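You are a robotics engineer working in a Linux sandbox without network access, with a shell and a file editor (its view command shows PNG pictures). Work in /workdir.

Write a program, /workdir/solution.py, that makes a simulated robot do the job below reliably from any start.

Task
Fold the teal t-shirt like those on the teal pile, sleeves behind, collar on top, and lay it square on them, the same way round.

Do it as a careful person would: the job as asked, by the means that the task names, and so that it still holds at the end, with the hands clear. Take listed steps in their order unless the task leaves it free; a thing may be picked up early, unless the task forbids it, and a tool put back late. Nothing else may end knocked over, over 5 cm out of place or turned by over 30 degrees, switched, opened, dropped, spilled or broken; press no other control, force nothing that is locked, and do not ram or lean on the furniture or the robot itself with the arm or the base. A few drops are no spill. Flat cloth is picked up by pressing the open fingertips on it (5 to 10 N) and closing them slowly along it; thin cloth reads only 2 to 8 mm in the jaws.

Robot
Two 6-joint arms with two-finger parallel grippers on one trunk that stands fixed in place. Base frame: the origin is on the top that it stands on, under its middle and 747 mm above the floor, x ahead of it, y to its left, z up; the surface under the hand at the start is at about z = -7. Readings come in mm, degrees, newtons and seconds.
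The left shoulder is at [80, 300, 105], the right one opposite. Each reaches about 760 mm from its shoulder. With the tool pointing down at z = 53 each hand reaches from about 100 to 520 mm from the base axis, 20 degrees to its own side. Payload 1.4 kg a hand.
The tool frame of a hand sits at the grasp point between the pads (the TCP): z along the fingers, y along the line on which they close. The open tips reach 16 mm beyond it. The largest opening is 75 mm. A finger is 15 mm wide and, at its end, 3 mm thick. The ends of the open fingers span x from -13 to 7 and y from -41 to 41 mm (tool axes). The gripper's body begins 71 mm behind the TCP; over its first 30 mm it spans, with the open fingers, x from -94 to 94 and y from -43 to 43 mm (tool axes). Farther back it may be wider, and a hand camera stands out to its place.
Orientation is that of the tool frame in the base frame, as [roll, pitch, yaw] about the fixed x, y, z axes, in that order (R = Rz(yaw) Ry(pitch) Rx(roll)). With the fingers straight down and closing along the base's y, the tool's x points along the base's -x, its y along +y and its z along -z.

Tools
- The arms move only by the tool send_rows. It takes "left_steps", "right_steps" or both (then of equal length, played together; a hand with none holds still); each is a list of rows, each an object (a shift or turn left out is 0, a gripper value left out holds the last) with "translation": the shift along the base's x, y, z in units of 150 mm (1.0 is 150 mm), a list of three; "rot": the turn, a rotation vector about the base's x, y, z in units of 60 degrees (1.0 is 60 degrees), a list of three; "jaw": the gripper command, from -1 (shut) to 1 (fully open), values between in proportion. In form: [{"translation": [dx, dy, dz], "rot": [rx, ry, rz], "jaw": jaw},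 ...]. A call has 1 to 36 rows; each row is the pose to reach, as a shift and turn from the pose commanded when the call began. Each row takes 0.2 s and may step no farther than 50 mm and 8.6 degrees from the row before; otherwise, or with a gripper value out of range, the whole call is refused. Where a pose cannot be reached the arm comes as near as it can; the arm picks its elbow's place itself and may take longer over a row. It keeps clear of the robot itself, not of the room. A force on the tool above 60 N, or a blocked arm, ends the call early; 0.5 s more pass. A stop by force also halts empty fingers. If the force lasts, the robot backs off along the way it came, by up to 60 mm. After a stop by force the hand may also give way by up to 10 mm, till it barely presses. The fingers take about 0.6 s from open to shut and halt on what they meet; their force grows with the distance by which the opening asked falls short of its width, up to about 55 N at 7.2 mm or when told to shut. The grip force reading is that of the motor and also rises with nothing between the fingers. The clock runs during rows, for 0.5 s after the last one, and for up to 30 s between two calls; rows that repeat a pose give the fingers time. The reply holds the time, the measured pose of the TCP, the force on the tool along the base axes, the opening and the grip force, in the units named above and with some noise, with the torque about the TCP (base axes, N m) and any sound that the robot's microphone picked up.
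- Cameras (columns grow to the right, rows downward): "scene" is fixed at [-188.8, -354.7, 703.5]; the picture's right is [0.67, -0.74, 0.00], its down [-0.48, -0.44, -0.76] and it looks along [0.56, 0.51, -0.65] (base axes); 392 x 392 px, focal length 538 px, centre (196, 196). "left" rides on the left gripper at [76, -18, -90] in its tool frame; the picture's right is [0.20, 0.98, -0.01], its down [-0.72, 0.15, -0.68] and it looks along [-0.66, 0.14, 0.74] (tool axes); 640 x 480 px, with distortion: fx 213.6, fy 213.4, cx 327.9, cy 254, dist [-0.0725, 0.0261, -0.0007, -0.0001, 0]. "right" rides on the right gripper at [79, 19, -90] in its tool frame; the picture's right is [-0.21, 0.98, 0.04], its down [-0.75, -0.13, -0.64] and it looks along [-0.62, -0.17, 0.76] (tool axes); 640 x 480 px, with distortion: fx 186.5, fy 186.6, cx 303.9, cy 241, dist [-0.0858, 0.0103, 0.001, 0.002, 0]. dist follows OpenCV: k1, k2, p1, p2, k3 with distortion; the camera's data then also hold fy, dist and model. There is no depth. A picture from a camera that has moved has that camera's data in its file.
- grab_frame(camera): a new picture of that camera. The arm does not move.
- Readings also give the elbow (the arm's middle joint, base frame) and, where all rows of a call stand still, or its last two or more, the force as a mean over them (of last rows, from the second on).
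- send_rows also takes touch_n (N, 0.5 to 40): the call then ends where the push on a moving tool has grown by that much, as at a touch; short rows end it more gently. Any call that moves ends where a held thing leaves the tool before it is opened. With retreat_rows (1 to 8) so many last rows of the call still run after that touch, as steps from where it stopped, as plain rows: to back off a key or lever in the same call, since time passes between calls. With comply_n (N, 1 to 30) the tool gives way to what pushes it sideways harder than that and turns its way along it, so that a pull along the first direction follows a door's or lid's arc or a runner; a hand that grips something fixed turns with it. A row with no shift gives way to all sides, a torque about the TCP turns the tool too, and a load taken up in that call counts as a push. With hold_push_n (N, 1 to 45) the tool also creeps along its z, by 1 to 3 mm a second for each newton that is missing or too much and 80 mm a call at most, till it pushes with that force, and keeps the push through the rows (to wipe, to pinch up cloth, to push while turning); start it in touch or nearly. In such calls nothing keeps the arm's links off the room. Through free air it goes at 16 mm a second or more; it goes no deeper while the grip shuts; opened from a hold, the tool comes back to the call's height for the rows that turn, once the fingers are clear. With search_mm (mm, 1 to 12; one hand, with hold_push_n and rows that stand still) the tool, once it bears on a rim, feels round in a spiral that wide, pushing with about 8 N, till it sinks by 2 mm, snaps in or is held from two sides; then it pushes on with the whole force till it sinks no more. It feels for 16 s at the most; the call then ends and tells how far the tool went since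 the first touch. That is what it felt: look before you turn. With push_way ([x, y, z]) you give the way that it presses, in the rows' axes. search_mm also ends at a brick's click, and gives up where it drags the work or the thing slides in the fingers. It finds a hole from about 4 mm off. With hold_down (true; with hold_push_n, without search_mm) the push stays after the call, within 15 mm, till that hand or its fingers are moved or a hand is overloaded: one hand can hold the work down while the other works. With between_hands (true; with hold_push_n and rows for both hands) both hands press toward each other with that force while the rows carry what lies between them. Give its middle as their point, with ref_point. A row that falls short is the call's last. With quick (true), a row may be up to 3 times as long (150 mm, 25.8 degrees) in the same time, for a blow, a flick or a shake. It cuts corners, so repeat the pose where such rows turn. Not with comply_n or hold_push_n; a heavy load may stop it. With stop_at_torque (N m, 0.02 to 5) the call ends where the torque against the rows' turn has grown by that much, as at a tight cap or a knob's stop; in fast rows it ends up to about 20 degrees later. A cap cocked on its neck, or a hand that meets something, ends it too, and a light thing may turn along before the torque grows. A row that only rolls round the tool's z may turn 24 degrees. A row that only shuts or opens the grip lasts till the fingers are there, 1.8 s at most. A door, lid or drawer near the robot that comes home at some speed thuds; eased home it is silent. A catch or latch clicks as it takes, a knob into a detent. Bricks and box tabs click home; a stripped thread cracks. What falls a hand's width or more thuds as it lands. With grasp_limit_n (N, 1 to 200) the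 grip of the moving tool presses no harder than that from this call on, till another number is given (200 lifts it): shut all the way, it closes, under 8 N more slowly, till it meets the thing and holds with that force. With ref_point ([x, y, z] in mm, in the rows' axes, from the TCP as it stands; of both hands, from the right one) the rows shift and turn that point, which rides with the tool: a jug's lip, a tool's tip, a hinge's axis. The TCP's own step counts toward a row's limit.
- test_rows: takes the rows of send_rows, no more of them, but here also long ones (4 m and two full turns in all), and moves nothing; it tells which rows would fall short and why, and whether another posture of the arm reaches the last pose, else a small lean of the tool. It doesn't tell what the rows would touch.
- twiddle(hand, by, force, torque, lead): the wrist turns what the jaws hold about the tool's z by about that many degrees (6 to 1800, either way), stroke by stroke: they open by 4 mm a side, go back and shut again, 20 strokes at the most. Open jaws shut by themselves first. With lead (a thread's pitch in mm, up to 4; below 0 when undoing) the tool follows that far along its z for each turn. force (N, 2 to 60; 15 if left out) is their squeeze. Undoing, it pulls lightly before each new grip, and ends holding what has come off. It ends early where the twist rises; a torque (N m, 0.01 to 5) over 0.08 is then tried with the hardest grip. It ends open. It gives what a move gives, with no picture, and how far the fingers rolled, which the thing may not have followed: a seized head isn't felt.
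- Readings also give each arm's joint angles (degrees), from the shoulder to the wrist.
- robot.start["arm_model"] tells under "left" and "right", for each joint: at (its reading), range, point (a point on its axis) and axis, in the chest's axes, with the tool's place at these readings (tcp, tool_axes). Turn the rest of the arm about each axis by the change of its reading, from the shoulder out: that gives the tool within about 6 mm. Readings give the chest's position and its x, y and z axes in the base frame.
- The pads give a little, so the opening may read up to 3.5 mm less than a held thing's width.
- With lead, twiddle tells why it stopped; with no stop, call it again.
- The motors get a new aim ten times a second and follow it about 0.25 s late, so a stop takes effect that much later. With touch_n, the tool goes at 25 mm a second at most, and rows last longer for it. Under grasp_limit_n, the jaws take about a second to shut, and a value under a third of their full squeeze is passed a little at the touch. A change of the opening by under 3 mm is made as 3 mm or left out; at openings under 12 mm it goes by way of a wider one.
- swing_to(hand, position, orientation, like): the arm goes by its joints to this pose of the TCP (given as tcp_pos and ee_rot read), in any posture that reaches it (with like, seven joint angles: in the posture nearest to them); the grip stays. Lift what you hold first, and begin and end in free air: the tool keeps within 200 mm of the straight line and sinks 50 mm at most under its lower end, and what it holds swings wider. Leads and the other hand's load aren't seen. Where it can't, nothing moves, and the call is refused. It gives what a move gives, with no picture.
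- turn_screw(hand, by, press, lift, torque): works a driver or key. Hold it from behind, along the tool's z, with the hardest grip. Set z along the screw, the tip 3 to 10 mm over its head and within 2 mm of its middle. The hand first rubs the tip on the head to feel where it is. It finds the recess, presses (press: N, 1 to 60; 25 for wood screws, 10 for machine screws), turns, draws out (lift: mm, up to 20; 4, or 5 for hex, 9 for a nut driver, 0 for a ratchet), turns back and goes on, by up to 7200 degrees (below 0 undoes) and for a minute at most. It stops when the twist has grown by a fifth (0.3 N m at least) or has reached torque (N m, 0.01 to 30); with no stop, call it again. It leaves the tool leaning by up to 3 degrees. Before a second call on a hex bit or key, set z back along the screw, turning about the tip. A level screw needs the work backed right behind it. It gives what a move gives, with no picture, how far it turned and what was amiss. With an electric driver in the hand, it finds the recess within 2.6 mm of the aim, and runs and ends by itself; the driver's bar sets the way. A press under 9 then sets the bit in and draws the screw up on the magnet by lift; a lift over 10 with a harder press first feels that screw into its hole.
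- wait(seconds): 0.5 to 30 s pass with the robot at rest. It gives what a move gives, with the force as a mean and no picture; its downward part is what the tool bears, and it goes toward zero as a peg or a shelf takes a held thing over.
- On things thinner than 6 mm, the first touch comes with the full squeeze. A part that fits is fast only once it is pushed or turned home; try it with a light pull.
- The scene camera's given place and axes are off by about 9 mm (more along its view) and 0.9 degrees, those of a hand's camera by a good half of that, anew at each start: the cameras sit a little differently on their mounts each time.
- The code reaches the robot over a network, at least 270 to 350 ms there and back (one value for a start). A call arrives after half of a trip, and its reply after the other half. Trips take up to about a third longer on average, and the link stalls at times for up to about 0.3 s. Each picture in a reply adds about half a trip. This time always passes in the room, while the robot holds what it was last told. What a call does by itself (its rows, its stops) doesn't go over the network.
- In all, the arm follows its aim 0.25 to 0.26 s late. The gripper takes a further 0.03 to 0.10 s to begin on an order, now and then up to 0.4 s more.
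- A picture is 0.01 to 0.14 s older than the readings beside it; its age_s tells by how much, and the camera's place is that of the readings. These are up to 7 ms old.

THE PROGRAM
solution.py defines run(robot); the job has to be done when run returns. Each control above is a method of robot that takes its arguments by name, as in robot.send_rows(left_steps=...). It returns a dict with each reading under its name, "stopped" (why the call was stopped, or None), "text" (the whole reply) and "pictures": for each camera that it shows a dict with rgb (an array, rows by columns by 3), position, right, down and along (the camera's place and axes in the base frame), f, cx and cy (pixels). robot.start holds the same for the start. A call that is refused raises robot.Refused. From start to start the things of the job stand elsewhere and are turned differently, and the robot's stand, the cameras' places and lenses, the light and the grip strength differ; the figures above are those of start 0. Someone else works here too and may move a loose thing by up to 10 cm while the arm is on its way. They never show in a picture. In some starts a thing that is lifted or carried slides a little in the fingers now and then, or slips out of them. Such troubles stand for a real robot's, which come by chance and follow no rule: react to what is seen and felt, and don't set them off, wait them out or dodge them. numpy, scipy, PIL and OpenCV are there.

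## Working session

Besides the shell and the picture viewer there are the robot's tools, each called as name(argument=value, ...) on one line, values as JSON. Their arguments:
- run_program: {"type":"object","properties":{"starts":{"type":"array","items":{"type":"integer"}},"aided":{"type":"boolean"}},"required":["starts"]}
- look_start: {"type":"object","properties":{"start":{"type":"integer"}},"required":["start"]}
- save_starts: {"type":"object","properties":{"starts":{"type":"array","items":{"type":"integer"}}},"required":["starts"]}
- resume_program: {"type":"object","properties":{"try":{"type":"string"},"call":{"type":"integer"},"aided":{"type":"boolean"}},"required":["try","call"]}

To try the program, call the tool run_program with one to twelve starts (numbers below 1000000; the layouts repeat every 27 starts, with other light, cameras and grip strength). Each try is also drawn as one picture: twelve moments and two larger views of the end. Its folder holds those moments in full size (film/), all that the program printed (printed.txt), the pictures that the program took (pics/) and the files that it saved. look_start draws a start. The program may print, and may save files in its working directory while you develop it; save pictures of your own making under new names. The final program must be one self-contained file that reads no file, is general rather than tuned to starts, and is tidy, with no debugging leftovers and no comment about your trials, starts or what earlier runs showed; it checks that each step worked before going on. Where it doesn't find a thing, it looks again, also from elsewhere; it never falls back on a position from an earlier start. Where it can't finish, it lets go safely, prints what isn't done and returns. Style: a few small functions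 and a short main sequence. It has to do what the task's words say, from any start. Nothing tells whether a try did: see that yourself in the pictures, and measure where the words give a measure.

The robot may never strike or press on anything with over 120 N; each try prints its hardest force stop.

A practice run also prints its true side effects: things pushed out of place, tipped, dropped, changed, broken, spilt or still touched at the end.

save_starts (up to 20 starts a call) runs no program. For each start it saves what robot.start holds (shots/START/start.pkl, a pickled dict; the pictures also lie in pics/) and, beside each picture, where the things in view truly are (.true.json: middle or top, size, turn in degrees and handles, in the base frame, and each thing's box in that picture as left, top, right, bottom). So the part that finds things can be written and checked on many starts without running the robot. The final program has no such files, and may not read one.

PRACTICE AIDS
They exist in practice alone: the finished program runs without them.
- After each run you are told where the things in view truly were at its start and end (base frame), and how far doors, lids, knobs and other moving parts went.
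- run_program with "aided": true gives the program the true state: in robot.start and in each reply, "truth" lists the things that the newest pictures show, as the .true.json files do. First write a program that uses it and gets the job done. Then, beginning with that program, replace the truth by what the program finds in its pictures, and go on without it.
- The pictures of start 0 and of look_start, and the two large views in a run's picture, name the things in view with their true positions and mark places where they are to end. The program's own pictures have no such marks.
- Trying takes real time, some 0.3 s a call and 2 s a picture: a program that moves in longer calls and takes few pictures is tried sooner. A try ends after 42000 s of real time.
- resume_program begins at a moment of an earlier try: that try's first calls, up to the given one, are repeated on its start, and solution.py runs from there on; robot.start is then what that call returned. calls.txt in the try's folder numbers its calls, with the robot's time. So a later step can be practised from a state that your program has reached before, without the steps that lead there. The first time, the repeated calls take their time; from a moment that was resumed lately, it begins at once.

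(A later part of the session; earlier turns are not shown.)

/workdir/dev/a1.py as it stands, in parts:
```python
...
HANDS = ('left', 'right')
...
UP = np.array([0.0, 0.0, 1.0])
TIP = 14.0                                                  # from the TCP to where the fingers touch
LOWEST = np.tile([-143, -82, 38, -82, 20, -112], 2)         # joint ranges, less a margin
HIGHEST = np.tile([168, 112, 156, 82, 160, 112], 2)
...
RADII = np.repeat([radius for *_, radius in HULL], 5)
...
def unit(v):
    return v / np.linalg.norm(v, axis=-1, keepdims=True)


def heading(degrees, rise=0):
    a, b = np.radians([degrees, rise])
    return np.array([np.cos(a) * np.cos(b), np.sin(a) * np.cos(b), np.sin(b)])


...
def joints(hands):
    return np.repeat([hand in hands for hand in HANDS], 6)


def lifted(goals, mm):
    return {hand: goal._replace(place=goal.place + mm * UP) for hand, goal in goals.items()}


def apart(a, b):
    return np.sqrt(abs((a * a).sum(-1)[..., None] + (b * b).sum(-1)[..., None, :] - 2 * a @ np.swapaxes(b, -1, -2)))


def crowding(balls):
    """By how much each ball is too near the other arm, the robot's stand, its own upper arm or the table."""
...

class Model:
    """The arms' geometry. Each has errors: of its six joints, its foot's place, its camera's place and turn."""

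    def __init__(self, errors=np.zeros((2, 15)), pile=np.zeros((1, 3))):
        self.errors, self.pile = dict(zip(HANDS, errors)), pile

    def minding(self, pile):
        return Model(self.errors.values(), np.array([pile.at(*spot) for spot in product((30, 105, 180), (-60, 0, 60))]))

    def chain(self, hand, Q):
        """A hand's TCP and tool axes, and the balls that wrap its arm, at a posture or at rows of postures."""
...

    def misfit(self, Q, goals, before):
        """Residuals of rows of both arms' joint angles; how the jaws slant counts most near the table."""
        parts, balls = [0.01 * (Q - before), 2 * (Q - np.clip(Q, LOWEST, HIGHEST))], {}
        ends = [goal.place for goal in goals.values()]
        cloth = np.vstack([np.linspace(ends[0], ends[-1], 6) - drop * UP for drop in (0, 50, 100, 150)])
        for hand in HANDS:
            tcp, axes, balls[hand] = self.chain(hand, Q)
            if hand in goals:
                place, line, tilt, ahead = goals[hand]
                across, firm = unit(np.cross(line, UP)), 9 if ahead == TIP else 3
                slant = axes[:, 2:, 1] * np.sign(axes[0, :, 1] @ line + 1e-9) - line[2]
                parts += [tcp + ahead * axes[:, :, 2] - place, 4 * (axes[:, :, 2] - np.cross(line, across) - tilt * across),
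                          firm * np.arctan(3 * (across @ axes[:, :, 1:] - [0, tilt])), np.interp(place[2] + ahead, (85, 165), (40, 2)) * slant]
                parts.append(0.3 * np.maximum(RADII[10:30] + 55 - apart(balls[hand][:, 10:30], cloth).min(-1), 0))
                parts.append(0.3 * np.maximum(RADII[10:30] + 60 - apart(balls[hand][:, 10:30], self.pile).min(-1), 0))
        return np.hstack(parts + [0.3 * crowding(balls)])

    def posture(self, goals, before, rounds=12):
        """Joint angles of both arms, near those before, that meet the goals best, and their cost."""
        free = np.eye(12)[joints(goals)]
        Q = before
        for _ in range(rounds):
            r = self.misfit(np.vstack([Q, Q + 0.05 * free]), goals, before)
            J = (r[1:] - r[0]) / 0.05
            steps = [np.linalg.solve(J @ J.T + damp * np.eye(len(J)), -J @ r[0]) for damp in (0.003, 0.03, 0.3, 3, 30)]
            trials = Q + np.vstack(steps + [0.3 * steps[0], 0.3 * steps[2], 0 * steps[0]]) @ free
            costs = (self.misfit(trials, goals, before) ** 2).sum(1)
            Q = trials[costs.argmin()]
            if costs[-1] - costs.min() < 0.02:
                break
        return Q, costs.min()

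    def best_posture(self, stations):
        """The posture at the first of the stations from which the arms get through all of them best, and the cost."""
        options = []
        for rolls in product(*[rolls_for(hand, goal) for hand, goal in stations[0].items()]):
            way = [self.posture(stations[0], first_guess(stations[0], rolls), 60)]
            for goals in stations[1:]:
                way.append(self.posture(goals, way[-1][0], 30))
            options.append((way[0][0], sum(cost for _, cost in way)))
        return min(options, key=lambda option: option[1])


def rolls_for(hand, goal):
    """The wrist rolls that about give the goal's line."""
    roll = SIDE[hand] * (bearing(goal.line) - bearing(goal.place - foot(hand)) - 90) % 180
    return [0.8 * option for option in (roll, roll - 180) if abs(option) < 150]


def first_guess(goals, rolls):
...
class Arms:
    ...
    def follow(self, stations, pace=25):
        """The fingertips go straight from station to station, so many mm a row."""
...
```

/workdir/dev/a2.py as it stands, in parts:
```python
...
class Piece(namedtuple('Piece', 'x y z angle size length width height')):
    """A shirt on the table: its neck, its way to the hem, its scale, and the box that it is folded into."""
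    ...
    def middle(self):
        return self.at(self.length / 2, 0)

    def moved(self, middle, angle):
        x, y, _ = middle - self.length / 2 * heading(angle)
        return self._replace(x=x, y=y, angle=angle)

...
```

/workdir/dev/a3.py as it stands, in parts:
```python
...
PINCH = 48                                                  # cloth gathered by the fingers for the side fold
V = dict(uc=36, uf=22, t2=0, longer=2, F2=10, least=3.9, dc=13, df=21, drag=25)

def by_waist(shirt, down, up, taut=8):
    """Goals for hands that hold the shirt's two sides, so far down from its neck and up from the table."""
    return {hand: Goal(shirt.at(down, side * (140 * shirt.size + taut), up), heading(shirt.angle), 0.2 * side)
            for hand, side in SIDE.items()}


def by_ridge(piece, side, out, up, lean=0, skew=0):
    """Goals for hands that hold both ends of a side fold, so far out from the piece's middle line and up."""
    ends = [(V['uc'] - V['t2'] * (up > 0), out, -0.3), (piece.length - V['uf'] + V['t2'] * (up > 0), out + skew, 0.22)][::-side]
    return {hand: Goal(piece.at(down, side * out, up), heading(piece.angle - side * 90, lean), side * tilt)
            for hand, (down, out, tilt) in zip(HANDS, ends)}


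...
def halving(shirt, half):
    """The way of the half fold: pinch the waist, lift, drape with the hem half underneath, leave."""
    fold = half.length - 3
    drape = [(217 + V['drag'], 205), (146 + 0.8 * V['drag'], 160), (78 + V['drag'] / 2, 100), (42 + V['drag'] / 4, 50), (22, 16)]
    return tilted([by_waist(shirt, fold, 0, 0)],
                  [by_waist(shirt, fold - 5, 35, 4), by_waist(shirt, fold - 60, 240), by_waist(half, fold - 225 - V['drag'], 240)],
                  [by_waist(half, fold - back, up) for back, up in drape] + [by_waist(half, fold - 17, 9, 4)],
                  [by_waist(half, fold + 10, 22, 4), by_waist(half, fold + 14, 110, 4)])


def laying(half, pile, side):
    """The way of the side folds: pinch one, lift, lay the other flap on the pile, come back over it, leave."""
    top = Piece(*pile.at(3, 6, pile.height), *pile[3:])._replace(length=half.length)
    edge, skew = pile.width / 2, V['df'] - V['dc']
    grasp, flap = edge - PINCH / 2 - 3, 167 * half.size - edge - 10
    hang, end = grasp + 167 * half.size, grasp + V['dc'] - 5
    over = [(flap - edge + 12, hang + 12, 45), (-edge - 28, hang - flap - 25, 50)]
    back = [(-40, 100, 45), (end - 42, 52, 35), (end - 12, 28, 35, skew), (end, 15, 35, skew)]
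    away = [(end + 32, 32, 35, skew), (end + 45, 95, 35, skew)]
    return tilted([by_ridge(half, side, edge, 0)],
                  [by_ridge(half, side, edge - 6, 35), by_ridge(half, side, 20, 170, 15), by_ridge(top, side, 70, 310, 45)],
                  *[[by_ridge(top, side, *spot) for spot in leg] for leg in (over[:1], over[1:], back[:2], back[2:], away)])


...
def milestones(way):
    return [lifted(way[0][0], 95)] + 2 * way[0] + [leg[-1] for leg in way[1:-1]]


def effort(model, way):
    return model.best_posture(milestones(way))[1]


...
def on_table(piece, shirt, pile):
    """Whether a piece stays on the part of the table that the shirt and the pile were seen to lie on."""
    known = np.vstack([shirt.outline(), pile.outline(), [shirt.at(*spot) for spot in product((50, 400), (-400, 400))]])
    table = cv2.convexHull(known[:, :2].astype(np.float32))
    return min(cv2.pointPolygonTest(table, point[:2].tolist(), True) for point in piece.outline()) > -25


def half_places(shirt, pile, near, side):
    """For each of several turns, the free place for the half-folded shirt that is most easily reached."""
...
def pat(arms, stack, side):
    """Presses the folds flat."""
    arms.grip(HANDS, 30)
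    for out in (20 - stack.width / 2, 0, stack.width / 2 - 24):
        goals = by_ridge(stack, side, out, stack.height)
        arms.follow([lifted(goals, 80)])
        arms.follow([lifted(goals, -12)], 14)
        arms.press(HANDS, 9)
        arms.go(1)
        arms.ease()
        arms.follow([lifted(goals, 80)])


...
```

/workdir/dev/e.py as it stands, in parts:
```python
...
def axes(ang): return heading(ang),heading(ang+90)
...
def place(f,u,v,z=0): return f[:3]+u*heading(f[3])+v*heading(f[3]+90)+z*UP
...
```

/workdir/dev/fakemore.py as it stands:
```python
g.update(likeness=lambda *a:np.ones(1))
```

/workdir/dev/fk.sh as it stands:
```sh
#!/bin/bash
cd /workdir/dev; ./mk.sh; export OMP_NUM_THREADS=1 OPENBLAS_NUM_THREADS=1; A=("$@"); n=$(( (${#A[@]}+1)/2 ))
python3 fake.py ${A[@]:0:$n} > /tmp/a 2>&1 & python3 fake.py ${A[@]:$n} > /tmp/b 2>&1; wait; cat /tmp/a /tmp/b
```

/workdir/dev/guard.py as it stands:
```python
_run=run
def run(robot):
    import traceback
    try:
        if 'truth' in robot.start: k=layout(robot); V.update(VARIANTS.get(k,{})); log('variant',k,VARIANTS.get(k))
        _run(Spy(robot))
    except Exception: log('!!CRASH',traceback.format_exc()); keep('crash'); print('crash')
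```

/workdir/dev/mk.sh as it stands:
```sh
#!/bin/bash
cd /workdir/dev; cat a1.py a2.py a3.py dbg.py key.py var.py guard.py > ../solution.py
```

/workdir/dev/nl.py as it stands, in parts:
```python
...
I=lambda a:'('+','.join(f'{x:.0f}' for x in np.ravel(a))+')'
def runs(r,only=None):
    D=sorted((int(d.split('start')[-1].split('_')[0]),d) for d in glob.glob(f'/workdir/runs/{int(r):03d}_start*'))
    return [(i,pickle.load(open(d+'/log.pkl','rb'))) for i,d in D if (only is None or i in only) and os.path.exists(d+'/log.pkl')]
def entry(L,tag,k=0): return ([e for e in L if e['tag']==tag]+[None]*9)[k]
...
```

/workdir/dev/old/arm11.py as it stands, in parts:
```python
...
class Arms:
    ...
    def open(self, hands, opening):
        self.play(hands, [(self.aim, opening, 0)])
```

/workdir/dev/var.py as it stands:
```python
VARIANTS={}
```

```bash
cd /workdir/runs; for i in 1085 1091 1092 1095 1096 1097 1100 1101; do echo $i; grep -E '^(up|down|shut)' 022_start$i/log.txt | head -3 | cut -c1-150; done; grep -h back 022*/log.txt | wc -l
```

```text
1085
shut 301 83.3 | l (401,117,-0) err (-0,1,2) Fz 9.0 gap 3.2 | r (231,-106,-0) err (-2,1,1) Fz 10.7 gap 3.2 | slant 0.1 -0.5 roll (68,-2)
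up 457 88.2 | l (381,103,237) err (-10,0,-6) Fz -6.3 gap 3.2 | r (182,-117,236) err (7,-1,2) Fz 3.3 gap 3.2 | slant 22.4 -11.6 roll (66,5)
down 681 95.6 | l (551,-55,6) err (8,-5,17) Fz 0.7 gap 3.2 | r (358,-270,6) err (-3,3,-1) Fz 2.2 gap 3.2 | slant 10.2 -1.2 roll (111,-40)
1091
shut 373 95.8 | l (323,21,1) err (-1,1,1) Fz 9.4 gap 4.2 | r (338,-262,1) err (-2,3,2) Fz 11.6 gap 4.0 | slant 0.0 -0.2 roll (-34,80)
up 592 104.2 | l (181,-136,238) err (6,1,2) Fz -6.2 gap 3.8 | r (382,-359,238) err (-5,3,-2) Fz -4.2 gap 3.6 | slant -35.0 47.2 roll (30,8)
down 784 111.6 | l (357,16,7) err (3,-3,4) Fz 2.8 gap 3.8 | r (551,-200,7) err (3,-1,9) Fz 2.4 gap 3.6 | slant -0.4 7.2 roll (0,56)
1092
shut 369 96.1 | l (336,74,3) err (-1,1,-4) Fz 4.8 gap 3.2 | r (352,-203,3) err (-0,0,-3) Fz 7.2 gap 3.8 | slant -0.5 -0.3 roll (-42,-74)
up 596 104.3 | l (183,-124,240) err (6,1,3) Fz -6.4 gap 3.0 | r (380,-341,240) err (-4,-1,-5) Fz -5.9 gap 3.8 | slant -34.3 25.0 roll (27,-111)
down 795 111.7 | l (359,29,9) err (-1,-2,1) Fz 2.5 gap 3.0 | r (550,-183,9) err (-5,-2,7) Fz -2.4 gap 3.8 | slant -1.0 2.9 roll (-2,-113)
1095
shut 359 93.7 | l (285,124,-5) err (-2,-1,3) Fz 12.0 gap 4.9 | r (316,-158,-5) err (-1,3,2) Fz 9.8 gap 3.2 | slant -0.3 -0.1 roll (-41,97)
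up 581 101.9 | l (151,-106,232) err (6,1,3) Fz -4.5 gap 4.4 | r (352,-329,232) err (-3,2,-2) Fz -5.3 gap 3.1 | slant -27.3 43.4 roll (29,9)
down 765 108.9 | l (327,47,1) err (-1,-4,4) Fz 3.4 gap 4.4 | r (522,-170,1) err (-0,1,9) Fz -1.1 gap 3.0 | slant -0.5 4.5 roll (-2,57)
1096
shut 257 104.2 | l (365,-253,-1) err (2,-0,3) Fz 4.6 gap 2.7 | r (605,-401,-1) err (-1,-1,5) Fz 12.3 gap 3.8 | slant -2.7 2.0 roll (25,22)
up 480 112.0 | l (197,-272,236) err (3,-3,-14) Fz 1.5 gap 2.7 | r (396,-493,236) err (-11,7,-19) Fz 4.8 gap 3.4 | slant -26.0 22.8 roll (38,16)
down 684 119.2 | l (373,-119,6) err (2,-1,14) Fz -1.3 gap 2.5 | r (567,-335,5) err (1,-1,8) Fz 2.7 gap 3.2 | slant -1.5 0.6 roll (2,46)
1097
shut 203 78.8 | l (311,103,2) err (-1,-1,-1) Fz 9.7 gap 3.9 | r (302,-178,2) err (-2,2,-0) Fz 8.1 gap 3.6 | slant -0.0 -0.5 roll (-51,103)
up 378 86.5 | l (161,-87,239) err (3,3,-3) Fz -6.8 gap 3.4 | r (301,-350,239) err (-4,4,-3) Fz -4.2 gap 3.6 | slant -34.6 44.2 roll (10,15)
down 563 93.3 | l (369,19,8) err (-3,-2,1) Fz -0.2 gap 3.4 | r (505,-237,8) err (-5,0,7) Fz -1.0 gap 3.5 | slant -1.2 1.1 roll (-20,62)
1100
shut 186 79.4 | l (291,160,2) err (-2,-1,2) Fz 11.2 gap 3.4 | r (281,-123,2) err (0,2,0) Fz 9.2 gap 3.0 | slant -0.3 -0.3 roll (-60,112)
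up 365 87.4 | l (131,-72,239) err (4,4,-0) Fz -5.4 gap 3.0 | r (272,-335,239) err (-5,4,-3) Fz -5.1 gap 2.9 | slant -32.7 41.3 roll (10,13)
down 637 94.6 | l (339,34,8) err (-3,-7,4) Fz 1.1 gap 3.0 | r (475,-223,8) err (3,-2,7) Fz -2.0 gap 2.9 | slant -1.1 1.5 roll (-20,62)
1101
shut 247 86.8 | l (256,106,1) err (-2,-1,1) Fz 9.9 gap 3.2 | r (306,-173,1) err (-0,3,0) Fz 9.7 gap 3.5 | slant -0.4 0.0 roll (-34,92)
up 485 95.1 | l (152,-122,237) err (5,2,-2) Fz -6.6 gap 3.2 | r (352,-344,237) err (-4,4,-5) Fz -3.1 gap 3.5 | slant -31.8 40.5 roll (27,8)
down 696 102.1 | l (327,31,7) err (-1,-4,7) Fz 3.0 gap 2.9 | r (522,-185,6) err (9,-4,15) Fz 1.6 gap 3.5 | slant -1.3 4.1 roll (-3,54)
20
```

```bash
cd /workdir/dev && export OMP_NUM_THREADS=1 && cp a1.py old/a1_022.py && cp a2.py old/a2_022.py && cp a3.py old/a3_022.py && python3 - <<'E'
s=open('a1.py').read()
s=s.replace('''            options.append((way[0][0], sum(cost for _, cost in way)))
''','''            facings = {tuple(self.chain(hand, Q)[1][:, 1] @ goal.line > 0 for hand, goal in goals.items())
                       for (Q, _), goals in zip(way, stations)}
            options.append((way[0][0], sum(cost for _, cost in way) + 1000 * (len(facings) - 1)))
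''').replace('''from which the arms get through all of them best, and the cost."""''','''from which all are met best with no wrist flipping; its cost."""''')
open('a1.py','w').write(s)
s=open('a3.py').read()
s=s.replace("V = dict(uc=36, uf=22, t2=0, longer=2,","V = dict(land=25, z0=310, slide=30, H=250, uc=39, uf=22, t2=0, longer=5,")
s=s.replace("over = [(flap - edge + 12, hang + 12, 45), (-edge - 28, hang - flap - 25, 50)]","over = [(flap - edge + 12 - V['land'], hang + 12, 45), (-edge - 28 - V['land'] / 2, hang - flap - 25, 50)]")
s=s.replace("by_ridge(top, side, 70, 310, 45)","by_ridge(top, side, 70 - (V['z0'] - 310) / 2, V['z0'], 45)")
s=s.replace("fold - 60, 240), by_waist(half, fold - 225 - V['drag'], 240)","fold - 60, V['H']), by_waist(half, fold - 225 - V['drag'], V['H'])")
s=s.replace('''    for out in (20 - stack.width / 2, 0, stack.width / 2 - 24):
        goals = by_ridge(stack, side, out, stack.height)
        arms.follow([lifted(goals, 80)])
''','''    for out, stroke in ((18 - stack.width / 2, V['slide']), (0, 0), (stack.width / 2 - 24, 0)):
        goals = by_ridge(stack, side, out, stack.height)
        arms.follow([by_ridge(stack, side, out + 1.6 * stroke, stack.height + 80)])
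''')
open('a3.py','w').write(s)
v={}
for ks,d in (((11,14,12),dict(land=25)),((21,24,17),dict(land=45)),((5,15,20),dict(land=25,z0=345)),((16,18,22),dict(land=45,z0=345))):
    for k in ks: v[k]=d
open('var.py','w').write(f'VARIANTS={v}\n')
E
./fk.sh 5 11 12 14 15 16 17 18 20 21 22 24; grep -h '^up\|^shut' /tmp/fk*/log.txt | grep -o 'roll.*'
```

```text
5 sim 249 cpu 16 (598,207,-51) (370,180,-51) (345,-105,-56) -1 (0,13,134) (7,16,4,4,8,18) 175s:45floor1.4
11 sim 235 cpu 43 (426,245,8) (420,140,80) (375,-165,42) 1 (0,50,26) (37,5,1,2,7,6) 139s:PILE-37l4 144s:PILE-22l4
12 sim 236 cpu 43 (405,336,13) (395,180,80) (375,-120,42) 1 (0,31,32) (58,8,2,1,7,6) 140s:PILE-37l4 145s:PILE-19l4
14 sim 244 cpu 10 (393,465,23) (420,180,80) (330,-135,28) 1 (0,58,2) (8,7,2,1,7,6) 142s:28floor0.4 142s:PILE-16l4 147s:PILE-9l4
15 sim 242 cpu 39 (400,396,16) (395,140,80) (330,-180,28) 1 (0,79,2) (10,13,1,2,7,6) 140s:22floor0.4 140s:PILE-11l4 145s:PILE-5l4
16 sim 180 cpu 10 (258,46,56) (258,46,56) (450,-240,56) 1 (28,21,49) (13,55,20,1,1,27) 57s:34floor0.5 101s:51floor0.4
17 sim 238 cpu 39 (471,273,-3) (420,180,80) (360,-135,28) 1 (0,40,2) (13,7,2,1,7,6) 140s:PILE-12l4 145s:PILE-7l4
18 sim 248 cpu 27 (474,358,2) (420,140,80) (330,-135,42) 1 (0,54,2) (37,18,7,6,29,28) 146s:PILE-15l5
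20 sim 244 cpu 28 (346,436,5) (420,180,80) (345,-135,28) 1 (2,156,93) (10,59,2,1,7,6) 143s:PILE-14l4 148s:PILE-8l4
21 sim 238 cpu 39 (386,404,20) (420,180,80) (375,-135,42) 1 (0,37,29) (25,7,2,1,7,6) 139s:PILE-5l4 141s:PILE-30l4 146s:PILE-22l4
22 sim 242 cpu 26 (334,431,-3) (370,180,80) (390,-135,42) 1 (0,36,52) (15,9,2,1,7,6) 140s:PILE-6l4 142s:PILE-14l4 147s:PILE-8l4
24 sim 247 cpu 35 (414,357,9) (395,180,80) (375,-150,28) 1 (0,42,3) (35,18,8,7,36,35)
roll (-58,107)
roll (8,15)
roll (-111,15)
roll (25,20)
roll (48,15)
roll (96,113)
```

```bash
cd /workdir/dev && export OMP_NUM_THREADS=1 && cp old/a1_022.py a1.py && python3 - <<'E'
s=open('a1.py').read()
a=s.index("    def misfit("); b=s.index("        for _ in range(rounds):")
s=s[:a]+'''    def misfit(self, Q, goals, before):
        """Residuals of rows of both arms' joint angles: goals missed, ranges passed and things come too near."""
        parts, balls = [0.01 * (Q - before), 2 * (Q - np.clip(Q, LOWEST, HIGHEST))], {}
        ends = [goal.place for goal in goals.values()]
        cloth = np.vstack([np.linspace(ends[0], ends[-1], 6) - drop * UP for drop in (0, 50, 100, 150)])
        for hand in HANDS:
            tcp, axes, balls[hand] = self.chain(hand, Q)
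            if hand in goals:
                parts += shortfall(tcp, axes, *goals[hand])
                parts += [0.3 * np.maximum(RADII[10:30] + room - apart(balls[hand][:, 10:30], points).min(-1), 0)
                          for points, room in ((cloth, 55), (self.pile, 60))]
        return np.hstack(parts + [0.3 * crowding(balls)])

    def posture(self, goals, before, rounds=12):
        """Joint angles of both arms, near those before and with no wrist flipped, that meet the goals; their cost."""
        goals = {hand: goal if self.chain(hand, before)[1][:, 1] @ goal.line > 0 else
                 goal._replace(line=-goal.line, tilt=-goal.tilt) for hand, goal in goals.items()}
        Q, free = before, np.eye(12)[joints(goals)]
'''+s[b:]
s=s.replace('''class Model:
''','''def shortfall(tcp, axes, place, line, tilt, ahead):
    """How far rows of tool poses are from a goal; how the jaws slant counts most near the table."""
    across, y, z = unit(np.cross(line, UP)), axes[..., 1], axes[..., 2]
    askew = np.c_[np.arctan2(y @ across, y @ line), z @ across - tilt]
    return [tcp + ahead * z - place, 4 * (z - np.cross(line, across) - tilt * across),
            (9 if ahead == TIP else 3) * np.arctan(3 * askew),
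            np.interp(place[2] + ahead, (85, 165), (40, 2)) * (y - line)[:, 2:]]


class Model:
''')
open('a1.py','w').write(s)
E
./fk.sh 5 11 12 14 15 16 17 18 20 21 22 24
```

```text
5 sim 249 cpu 16 (598,207,-51) (370,180,-51) (345,-105,-56) -1 (0,13,141) (7,16,4,4,8,18) 175s:47floor1.4
11 sim 234 cpu 42 (426,245,8) (420,180,80) (375,-135,42) 1 (0,36,29) (25,7,2,1,7,6) 138s:PILE-5l4 139s:PILE-30l4 144s:PILE-22l4
12 sim 237 cpu 43 (405,336,13) (370,180,80) (390,-135,42) 1 (0,35,52) (15,12,2,2,7,6) 139s:PILE-6l4 141s:PILE-14l4 146s:PILE-8l4
14 sim 244 cpu 10 (393,465,23) (420,180,80) (330,-135,28) 1 (0,58,2) (8,7,2,1,7,6) 142s:28floor0.4 142s:PILE-16l4 147s:PILE-9l4
15 sim 241 cpu 38 (400,396,16) (395,140,80) (330,-180,28) 1 (0,79,2) (10,7,1,2,7,6) 140s:22floor0.4 140s:PILE-11l4 145s:PILE-5l4
16 sim 179 cpu 11 (258,46,56) (258,46,56) (450,-240,56) 1 (28,21,49) (13,55,63,139,103,194) 57s:34floor0.5 101s:51floor0.4 151s:PILE-6r4
17 sim 238 cpu 39 (471,273,-3) (420,180,80) (360,-135,28) 1 (0,40,2) (13,7,2,1,7,6) 140s:PILE-12l4 145s:PILE-7l4
18 sim 242 cpu 26 (474,358,2) (370,180,80) (390,-135,42) 1 (0,36,52) (15,9,2,1,7,6) 141s:PILE-6l4 143s:PILE-14l4 148s:PILE-8l4
20 sim 241 cpu 26 (346,436,5) (420,180,80) (345,-135,28) 1 (2,46,2) (10,9,2,1,7,6) 141s:PILE-14l4 146s:PILE-8l4
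21 sim 238 cpu 40 (386,404,20) (420,180,80) (375,-135,42) 1 (0,37,29) (25,7,2,1,7,6) 139s:PILE-5l4 141s:PILE-30l4 146s:PILE-22l4
22 sim 242 cpu 26 (334,431,-3) (370,180,80) (390,-135,42) 1 (0,36,52) (15,9,2,1,7,6) 140s:PILE-6l4 142s:PILE-14l4 147s:PILE-8l4
24 sim 238 cpu 35 (414,357,9) (395,180,80) (360,-135,42) 1 (0,41,13) (30,8,2,1,7,6) 138s:PILE-6l4 140s:PILE-36l4 145s:PILE-23l4
```

```bash
cd /workdir/dev && export OMP_NUM_THREADS=1 && cut -c1-170 ../runs/022_start1096/log.txt | tail -13; cat > t51.py <<'E'
exec(open('/workdir/dev/nl.py').read())
(i,L),=runs(22,[1096]); p=entry(L,'plan'); S,PL,H=[Piece(*p[k]) for k in('shirt','pile','half')]; M=Model()
def show(M,way):
    st=milestones(way)
    for rolls in product(*[rolls_for(h,g) for h,g in st[0].items()]):
        Q=first_guess(st[0],rolls); o=[]
        for g in st: Q,c=M.posture(g,Q,60); o.append(f'{c:.0f}{I(Q[5::6])}')
        print('  ',*o)
for near in [PL]+[PL.moved([x,y,0],a) for x,y,a in ((300,20,60),(330,0,70),(330,40,80),(300,60,80))]:
    print(I([*near.middle()[:2],near.angle]),on_table(near,S,PL))
    for half in half_places(S,PL,near,1):
        print(' ',I([*half.middle()[:2],half.angle]),round(effort(M.minding(PL),halving(S,half))),round(effort(M.minding(near),laying(half,near,1))))
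show(M.minding(PL),laying(H,PL,1))
E
python3 t51.py
```

```text
up 480 112.0 | l (197,-272,236) err (3,-3,-14) Fz 1.5 gap 2.7 | r (396,-493,236) err (-11,7,-19) Fz 4.8 gap 3.4 | slant -26.0 22.8 roll (38,16)
down 684 119.2 | l (373,-119,6) err (2,-1,14) Fz -1.3 gap 2.5 | r (567,-335,5) err (1,-1,8) Fz 2.7 gap 3.2 | slant -1.5 0.6 roll (2,46)
half 758 half (330,-339,-4,43,1,214,600,11) sure (99)
near 758 near (198,-45,-4,57,1,212,184,38) sure (0)
hover 769 like (95)
shut 983 153.6 | l (409,-141,-1) err (-7,-2,-1) Fz 15.0 gap 4.8 | r (295,-247,-1) err (-3,6,7) Fz 23.7 gap 5.9 | slant 2.7 -1.5 roll (100,-26)
hang 1502 166.1 | l (242,160,344) err (-6,4,-15) Fz 3.4 gap 4.4 | r (156,29,344) err (5,-3,-3) Fz -7.6 gap 5.1 | slant 47.0 -48.4 roll (47,19)
over 1801 173.1 | l (312,114,279) err (1,-1,1) Fz -5.7 gap 4.4 | r (226,-17,279) err (-5,1,1) Fz 2.3 gap 4.8 | slant 40.9 25.6 roll (65,7)
over 1998 176.2 | l (401,55,176) err (-2,-1,-1) Fz 2.6 gap 4.4 | r (315,-75,176) err (-0,1,-5) Fz 2.5 gap 4.8 | slant 42.8 43.5 roll (74,-5)
low 2248 180.1 | l (274,138,86) err (2,-0,5) Fz 0.8 gap 4.4 | r (189,8,86) err (3,-1,5) Fz -1.6 gap 4.8 | slant 34.3 33.2 roll (57,25)
laid 2405 182.2 | l (232,166,49) err (1,-1,2) Fz 1.0 gap 4.2 | r (154,30,49) err (4,-3,3) Fz 1.7 gap 4.8 | slant 33.1 31.1 roll (49,19)
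loose 2603 186.5 | l (195,190,129) err (-0,1,-2) Fz -3.6 gap 27.2 | r (117,55,129) err (-3,4,-4) Fz -3.5 gap 26.8 | slant 32.3 13.9 roll (34,23)
end 3145 stack (222,-41,-4,66,1,214,184,65) sure (93)
(256,44,57) True
  (405,-195,0) 144 1339
  (450,-195,14) 141 898
  (465,-240,28) 169 1132
  (390,-285,42) 176 798
  (450,-240,56) 200 620
(300,20,60) True
  (420,-270,0) 145 1399
  (480,-240,14) 164 1304
  (495,-285,28) 221 1353
  (420,-300,56) 182 633
(330,0,70) False
  (450,-300,0) 201 1644
  (495,-285,14) 198 1397
(330,40,80) False
  (450,-270,0) 170 1303
  (495,-285,14) 198 1349
  (390,-285,42) 176 205
  (420,-270,56) 182 81
(300,60,80) False
  (435,-240,0) 144 1391
  (480,-210,14) 164 1272
  (435,-300,28) 149 1112
  (390,-285,42) 176 203
  (420,-255,56) 185 47
   95(106,112) 101(103,112) 101(103,112) 49(40,17) 59(60,-4) 133(72,-112) 110(54,-112) 207(43,-113)
   70(106,-33) 76(103,-33) 75(103,-33) 71(40,-112) 110(64,-112) 133(72,-112) 170(54,-109) 169(43,-98)
   118(-60,112) 94(-70,112) 94(-70,112) 48(-112,17) 59(-103,-4) 133(-96,-112) 110(-104,-112) 207(-111,-113)
   93(-60,-33) 69(-70,-33) 69(-70,-33) 70(-110,-112) 110(-100,-112) 133(-97,-112) 170(-104,-109) 169(-111,-98)
```

```bash
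cd /workdir/dev && export OMP_NUM_THREADS=1 && python3 fake.py 16 && grep -E '^(shut|hang|over|low|laid|loose)' /tmp/fk16/log.txt | sed 's/Fz[^|]*//g' | cut -c1-150; cat > t51.py <<'E'
exec(open('/workdir/dev/nl.py').read())
(i,L),=runs(22,[1096]); p=entry(L,'plan'); S,PL,H=[Piece(*p[k]) for k in('shirt','pile','half')]; M=Model().minding(PL)
H=H.moved([450,-240,0],56); st=milestones(laying(H,PL,1)); Q,_=M.best_posture(st[:3])
for g in st:
    Q0=Q; Q,c=M.posture(g,Q,60); g={h: x if M.chain(h,Q0)[1][:,1]@x.line>0 else x._replace(line=-x.line,tilt=-x.tilt) for h,x in g.items()}
    r=M.misfit(Q[None],g,Q0)[0]**2; parts=np.split(r,np.cumsum([12,12,3,3,2,1,20,20,3,3,2,1,20,20,35,30,10,30,30,10]))
    names='reg lim Lp Lz Ltw Lsl Lcl Lpi Rp Rz Rtw Rsl Rcl Rpi arms Lst Lroot Lfl Rst Rroot Rfl'.split()
    print(I(Q),*[f'{n}{x.sum():.0f}' for n,x in zip(names,parts) if x.sum()>3])
E
python3 t51.py
```

```text
16 sim 179 cpu 11 (258,46,56) (258,46,56) (450,-240,56) 1 (28,21,49) (13,55,63,139,103,194) 57s:34floor0.5 101s:51floor0.4 151s:PILE-6r4
shut 6 60.9 | l (369,-247,3) err (-14,22,-45) | r (606,-396,3) err (-15,2,-24) | slant 0.2 0.0 roll (25,20)
shut 8 104.7 | l (422,-117,3) err (-5,24,-62) | r (335,-246,3) err (-32,-10,-31) | slant -2.9 -5.7 roll (96,113)
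hang 9 115.8 | l (261,155,381) err (-7,-1,-1) | r (173,26,381) err (1,1,-9) | slant 50.3 14.7 roll (49,112)
over 9 122.8 | l (354,91,280) err (8,-2,1) | r (266,-38,280) err (2,-7,1) | slant 40.6 56.4 roll (68,113)
over 10 125.6 | l (422,45,178) err (2,-1,-12) | r (334,-84,178) err (1,-6,-7) | slant 41.9 56.6 roll (75,113)
low 10 130.8 | l (279,142,88) err (-7,4,-5) | r (191,14,88) err (-5,2,-5) | slant 31.9 27.6 roll (54,113)
laid 10 134.3 | l (237,171,51) err (-1,-1,0) | r (156,37,51) err (-5,-1,-9) | slant 34.2 28.8 roll (44,113)
loose 10 138.2 | l (200,196,131) err (0,-1,7) | r (119,63,131) err (-2,1,-0) | slant 34.1 19.2 roll (28,113)
(36,56,38,75,60,101,10,-3,111,59,77,-45) Ltw13 Lsl9
(37,66,38,71,65,98,10,3,128,37,77,-45) Ltw4
(37,66,38,71,65,98,10,3,128,37,77,-45) Ltw4
(-10,-26,96,82,31,47,47,-29,121,18,20,-112) Rz46 Rtw19
(10,-8,94,63,48,67,27,-35,140,2,20,-112) Rz39 Rtw70
(16,7,106,29,50,74,13,-21,156,-26,20,-112) Rz34 Rtw97
(4,-14,138,38,49,58,52,-9,129,38,48,-109) Rz24 Rtw144
(-4,-18,150,38,48,48,62,-8,137,21,52,-98) Rz24 Rtw144
```

```bash
cd /workdir/dev && export OMP_NUM_THREADS=1 && python3 - <<'E'
s=open('a1.py').read()
s=s.replace('''            trials = Q + np.vstack(steps + [0.3 * steps[0], 0.3 * steps[2], 0 * steps[0]]) @ free
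''','''            steps = np.vstack(steps + [0.3 * steps[0], 0.3 * steps[2], 0 * steps[0]])
            trials = Q + steps / np.maximum(abs(steps).max(1, keepdims=True) / 25, 1) @ free
''')
open('a1.py','w').write(s)
E
python3 t51.py
```

```text
(36,56,38,75,60,101,10,-3,111,59,77,-45) Ltw13 Lsl9
(37,66,38,71,65,98,10,3,128,37,77,-45) Ltw4
(37,66,38,71,65,98,10,3,128,37,77,-45) Ltw4
(-10,-26,96,82,31,47,47,-29,121,18,20,-112) Rz46 Rtw19
(10,-8,94,63,48,67,27,-35,140,2,20,-112) Rz39 Rtw70
(16,7,106,29,50,74,13,-21,156,-26,20,-112) Rz34 Rtw97
(4,-14,138,38,49,58,52,-9,129,38,48,-109) Rz24 Rtw144
(-4,-18,150,38,48,48,62,-8,137,21,52,-98) Rz24 Rtw144
```

```bash
cd /workdir/dev && export OMP_NUM_THREADS=1 && cat > t52.py <<'E'
"""jaw direction during the side fold, in the piece's frame"""
exec(open('/workdir/dev/nl.py').read())
for i,L in runs(sys.argv[1],[int(x) for x in sys.argv[2:]] or None):
    p=entry(L,'plan'); M=Model(p['errors']); print(i)
    for tag,P in (('shut',Piece(*entry(L,'half')['half'])),*[(t,Piece(*entry(L,'near')['near'])) for t in('hang','laid')]):
        Q=entry(L,tag)['views'][0][1]; F=np.array([heading(P.angle),heading(P.angle+90),UP])
        print('  ',tag,*[f"| {I(Q[joints([h])])} y {I(100*F@(A:=M.chain(h,Q)[1])[:,1])} z {I(100*F@A[:,2])}" for h in HANDS])
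E
python3 t52.py 22 1096 1102 1085; python3 t52.py 21 556
```

```text
1085
   shut | (61,40,75,47,94,11) y (-0,100,-1) z (37,-1,-93) | (-1,35,89,69,78,48) y (1,100,-1) z (-28,-1,-96)
   hang | (73,-23,97,85,159,-17) y (-3,37,93) z (38,87,-33) | (47,11,58,65,89,103) y (2,69,72) z (-23,70,-67)
   laid | (46,-32,149,35,110,-38) y (19,82,54) z (40,44,-80) | (46,14,118,12,84,103) y (1,81,58) z (-25,57,-79)
1096
   shut | (40,66,37,69,62,100) y (-28,96,-5) z (-46,-17,-87) | (13,-8,138,35,81,-26) y (1,100,3) z (32,2,-95)
   hang | (-9,-27,98,84,34,47) y (-0,57,-82) z (-46,-73,-50) | (46,13,58,86,34,19) y (5,53,85) z (37,78,-50)
   laid | (-3,-17,150,37,46,49) y (-0,81,-58) z (-49,-51,-71) | (89,24,96,58,127,19) y (-15,82,-55) z (34,-47,-81)
1102
   shut | (47,28,94,48,71,-80) y (-0,-100,6) z (-35,-6,-93) | (46,-13,144,23,89,-6) y (-2,100,-4) z (43,-3,-90)
   hang | (26,-76,150,6,99,-94) y (-3,14,99) z (-25,-96,13) | (79,31,34,69,138,-38) y (0,51,-86) z (37,-80,-47)
   laid | (3,-46,156,32,71,-90) y (-1,-82,58) z (-34,-54,-77) | (72,23,101,18,114,-28) y (1,82,-58) z (43,-53,-73)
556Traceback (most recent call last):
  File "/workdir/dev/t52.py", line 6, in <module>
    Q=entry(L,tag)['views'][0][1]; F=np.array([heading(P.angle),heading(P.angle+90),UP])
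      ~~~~~~~~~~~~^^^^^^^^^
TypeError: 'NoneType' object is not subscriptable
```

```bash
cd /workdir/dev && export OMP_NUM_THREADS=1 && python3 - <<'E'
s=open('a1.py').read()
s=s.replace("across, y, z = unit(np.cross(line, UP)), axes[..., 1], axes[..., 2]","across, (x, y, z) = unit(np.cross(line, UP)), axes.transpose(2, 0, 1)")
s=s.replace("np.arctan2(y @ across, y @ line)","np.arctan2(y @ across, -x @ across)")
s=s.replace("self.chain(hand, before)[1][:, 1] @ goal.line > 0 else","self.chain(hand, before)[1][:, 0] @ np.cross(UP, goal.line) > 0 else")
open('a1.py','w').write(s)
E
sed -i 's/M.chain(h,Q0)\[1\]\[:,1\]@x.line>0/M.chain(h,Q0)[1][:,0]@np.cross(UP,x.line)>0/' t51.py; python3 t51.py; ./fk.sh 5 16 19 26 20 22;  grep -E '^(shut|hang|over|low|laid|loose)' /tmp/fk5/log.txt | sed 's/Fz[^|]*//g' | cut -c1-150
```

```text
(36,56,38,74,60,100,10,-3,111,59,77,-45) Ltw12 Lsl13
(37,66,38,71,66,97,10,3,128,37,77,-45) Ltw4 Lsl3
(37,66,38,71,66,97,10,3,128,37,77,-45) Ltw4 Lsl3
(-10,-26,96,82,31,47,45,9,63,82,30,17) reg3 Rz38 Rtw5 Rsl10
(10,-8,95,62,48,67,81,7,73,82,142,2) Rtw22
(16,7,106,29,50,74,64,6,99,57,139,-10)
(4,-14,138,38,49,58,84,20,93,66,129,22)
(-4,-18,150,38,48,48,89,23,96,59,124,18) Rtw15 Rsl4 Rst5
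5 sim 249 cpu 17 (598,207,-51) (370,180,-51) (345,-105,-56) -1 (0,13,145) (7,16,4,4,8,18) 175s:36floor1.4
16 sim 174 cpu 12 (258,46,56) (258,46,56) (450,-240,56) 1 (28,21,49) (8,65,20,1,1,29) 57s:35floor0.5 102s:51floor0.4
19 sim 245 cpu 30 (378,412,-70) (370,180,-70) (375,-90,-42) -1 (0,38,118) (7,4,2,1,8,7)
26 sim 241 cpu 12 (411,438,64) (420,180,80) (360,-135,28) 1 (0,40,2) (13,7,2,1,7,6) 138s:PILE-12l4 143s:PILE-7l4
20 sim 241 cpu 27 (346,436,5) (420,180,80) (345,-135,28) 1 (2,46,2) (10,9,2,1,7,6) 141s:PILE-14l4 146s:PILE-8l4
22 sim 242 cpu 26 (334,431,-3) (370,180,80) (390,-135,42) 1 (0,36,52) (15,9,2,1,7,6) 140s:PILE-6l4 141s:PILE-13l4 146s:PILE-8l4
shut 24 63.1 | l (339,121,3) err (-12,10,-19) | r (337,-159,3) err (-12,-1,-17) | slant -3.3 -2.8 roll (111,-62)
shut 27 148.6 | l (262,-112,3) err (-15,30,-45) | r (378,-216,3) err (4,-13,-35) | slant 2.6 -2.7 roll (21,43)
hang 28 156.6 | l (288,219,346) err (-4,3,1) | r (341,72,346) err (4,3,7) | slant 40.4 55.4 roll (-42,100)
over 28 161.0 | l (392,256,280) err (8,-3,3) | r (444,109,280) err (1,2,-3) | slant 29.4 50.6 roll (-62,102)
over 28 164.0 | l (479,287,178) err (2,-1,-10) | r (531,140,178) err (3,3,3) | slant 30.7 53.0 roll (-69,97)
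low 28 168.3 | l (325,232,88) err (-9,-1,-7) | r (378,85,88) err (-5,3,4) | slant 31.8 32.1 roll (-51,113)
laid 28 170.5 | l (285,218,51) err (-0,2,-1) | r (330,68,51) err (1,-1,3) | slant 33.5 33.4 roll (-41,113)
loose 28 174.3 | l (243,203,131) err (-0,2,8) | r (288,53,131) err (1,-2,2) | slant 31.4 40.4 roll (-27,113)
```

```bash
cd /workdir/dev && export OMP_NUM_THREADS=1 && cat > t51.py <<'E'
exec(open('/workdir/dev/nl.py').read())
def detail(M,way,Q):
  for g in milestones(way)[1:]:
    Q0=Q; Q,c=M.posture(g,Q,60); g={h: x if M.chain(h,Q0)[1][:,0]@np.cross(UP,x.line)>0 else x._replace(line=-x.line,tilt=-x.tilt) for h,x in g.items()}
    r=M.misfit(Q[None],g,Q0)[0]**2; parts=np.split(r,np.cumsum([12,12,3,3,1,1,1,20,20,3,3,1,1,1,20,20,35,30,10,30,30,10]))
    names='reg lim Lp Lz Ltw Lti Lsl Lcl Lpi Rp Rz Rtw Rti Rsl Rcl Rpi arms Lst Lroot Lfl Rst Rroot Rfl'.split()
    print('   ',I(Q),*[f'{n}{x.sum():.0f}' for n,x in zip(names,parts) if x.sum()>3])
for R,i,h in((22,1085,(345,-105,-56)),(21,559,(375,-90,-42))):
    (i,L),=runs(R,[i]); p=entry(L,'plan'); S,PL,H,N=[Piece(*p[k]) for k in('shirt','pile','half','near')]; M=Model().minding(PL)
    for half in half_places(S,PL,N,-1): print(' ',I([*half.middle()[:2],half.angle]),round(effort(M,halving(S,half))),round(effort(M.minding(N),laying(half,N,-1))))
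    way=halving(S,H.moved([*h[:2],0],h[2])); detail(M,way,M.best_posture(milestones(way))[0])
E
python3 t51.py
```

```text
  (390,-105,-42) 184 76
  (345,-105,-56) 157 76
    (17,36,87,61,79,69,49,1,130,38,89,-4)
    (17,36,87,61,79,69,49,1,130,38,89,-4)
    (14,17,64,82,60,49,51,-14,89,82,69,25) Lz5 Rz4
    (30,66,38,60,65,112,12,-7,135,43,85,-23) Lz3 Ltw115 Lti3 Lsl18
  (435,-180,0) 62 951
  (435,-150,-14) 77 581
  (405,-120,-28) 145 82
  (375,-90,-42) 156 47
  (360,-90,-56) 232 42
    (20,11,122,43,79,110,28,12,116,46,80,-62)
    (20,11,122,43,79,110,28,12,116,46,80,-62)
    (14,9,71,82,68,63,46,-19,91,82,73,6) Lz3 Rti28
    (26,64,38,65,70,112,9,7,121,44,83,-38) Ltw100 Lti3 Lsl12
```

```bash
cd /workdir/dev && ./mk.sh && cat var.py
```

```text
VARIANTS={11: {'land': 25}, 14: {'land': 25}, 12: {'land': 25}, 21: {'land': 45}, 24: {'land': 45}, 17: {'land': 45}, 5: {'land': 25, 'z0': 345}, 15: {'land': 25, 'z0': 345}, 20: {'land': 25, 'z0': 345}, 16: {'land': 45, 'z0': 345}, 18: {'land': 45, 'z0': 345}, 22: {'land': 45, 'z0': 345}}
```

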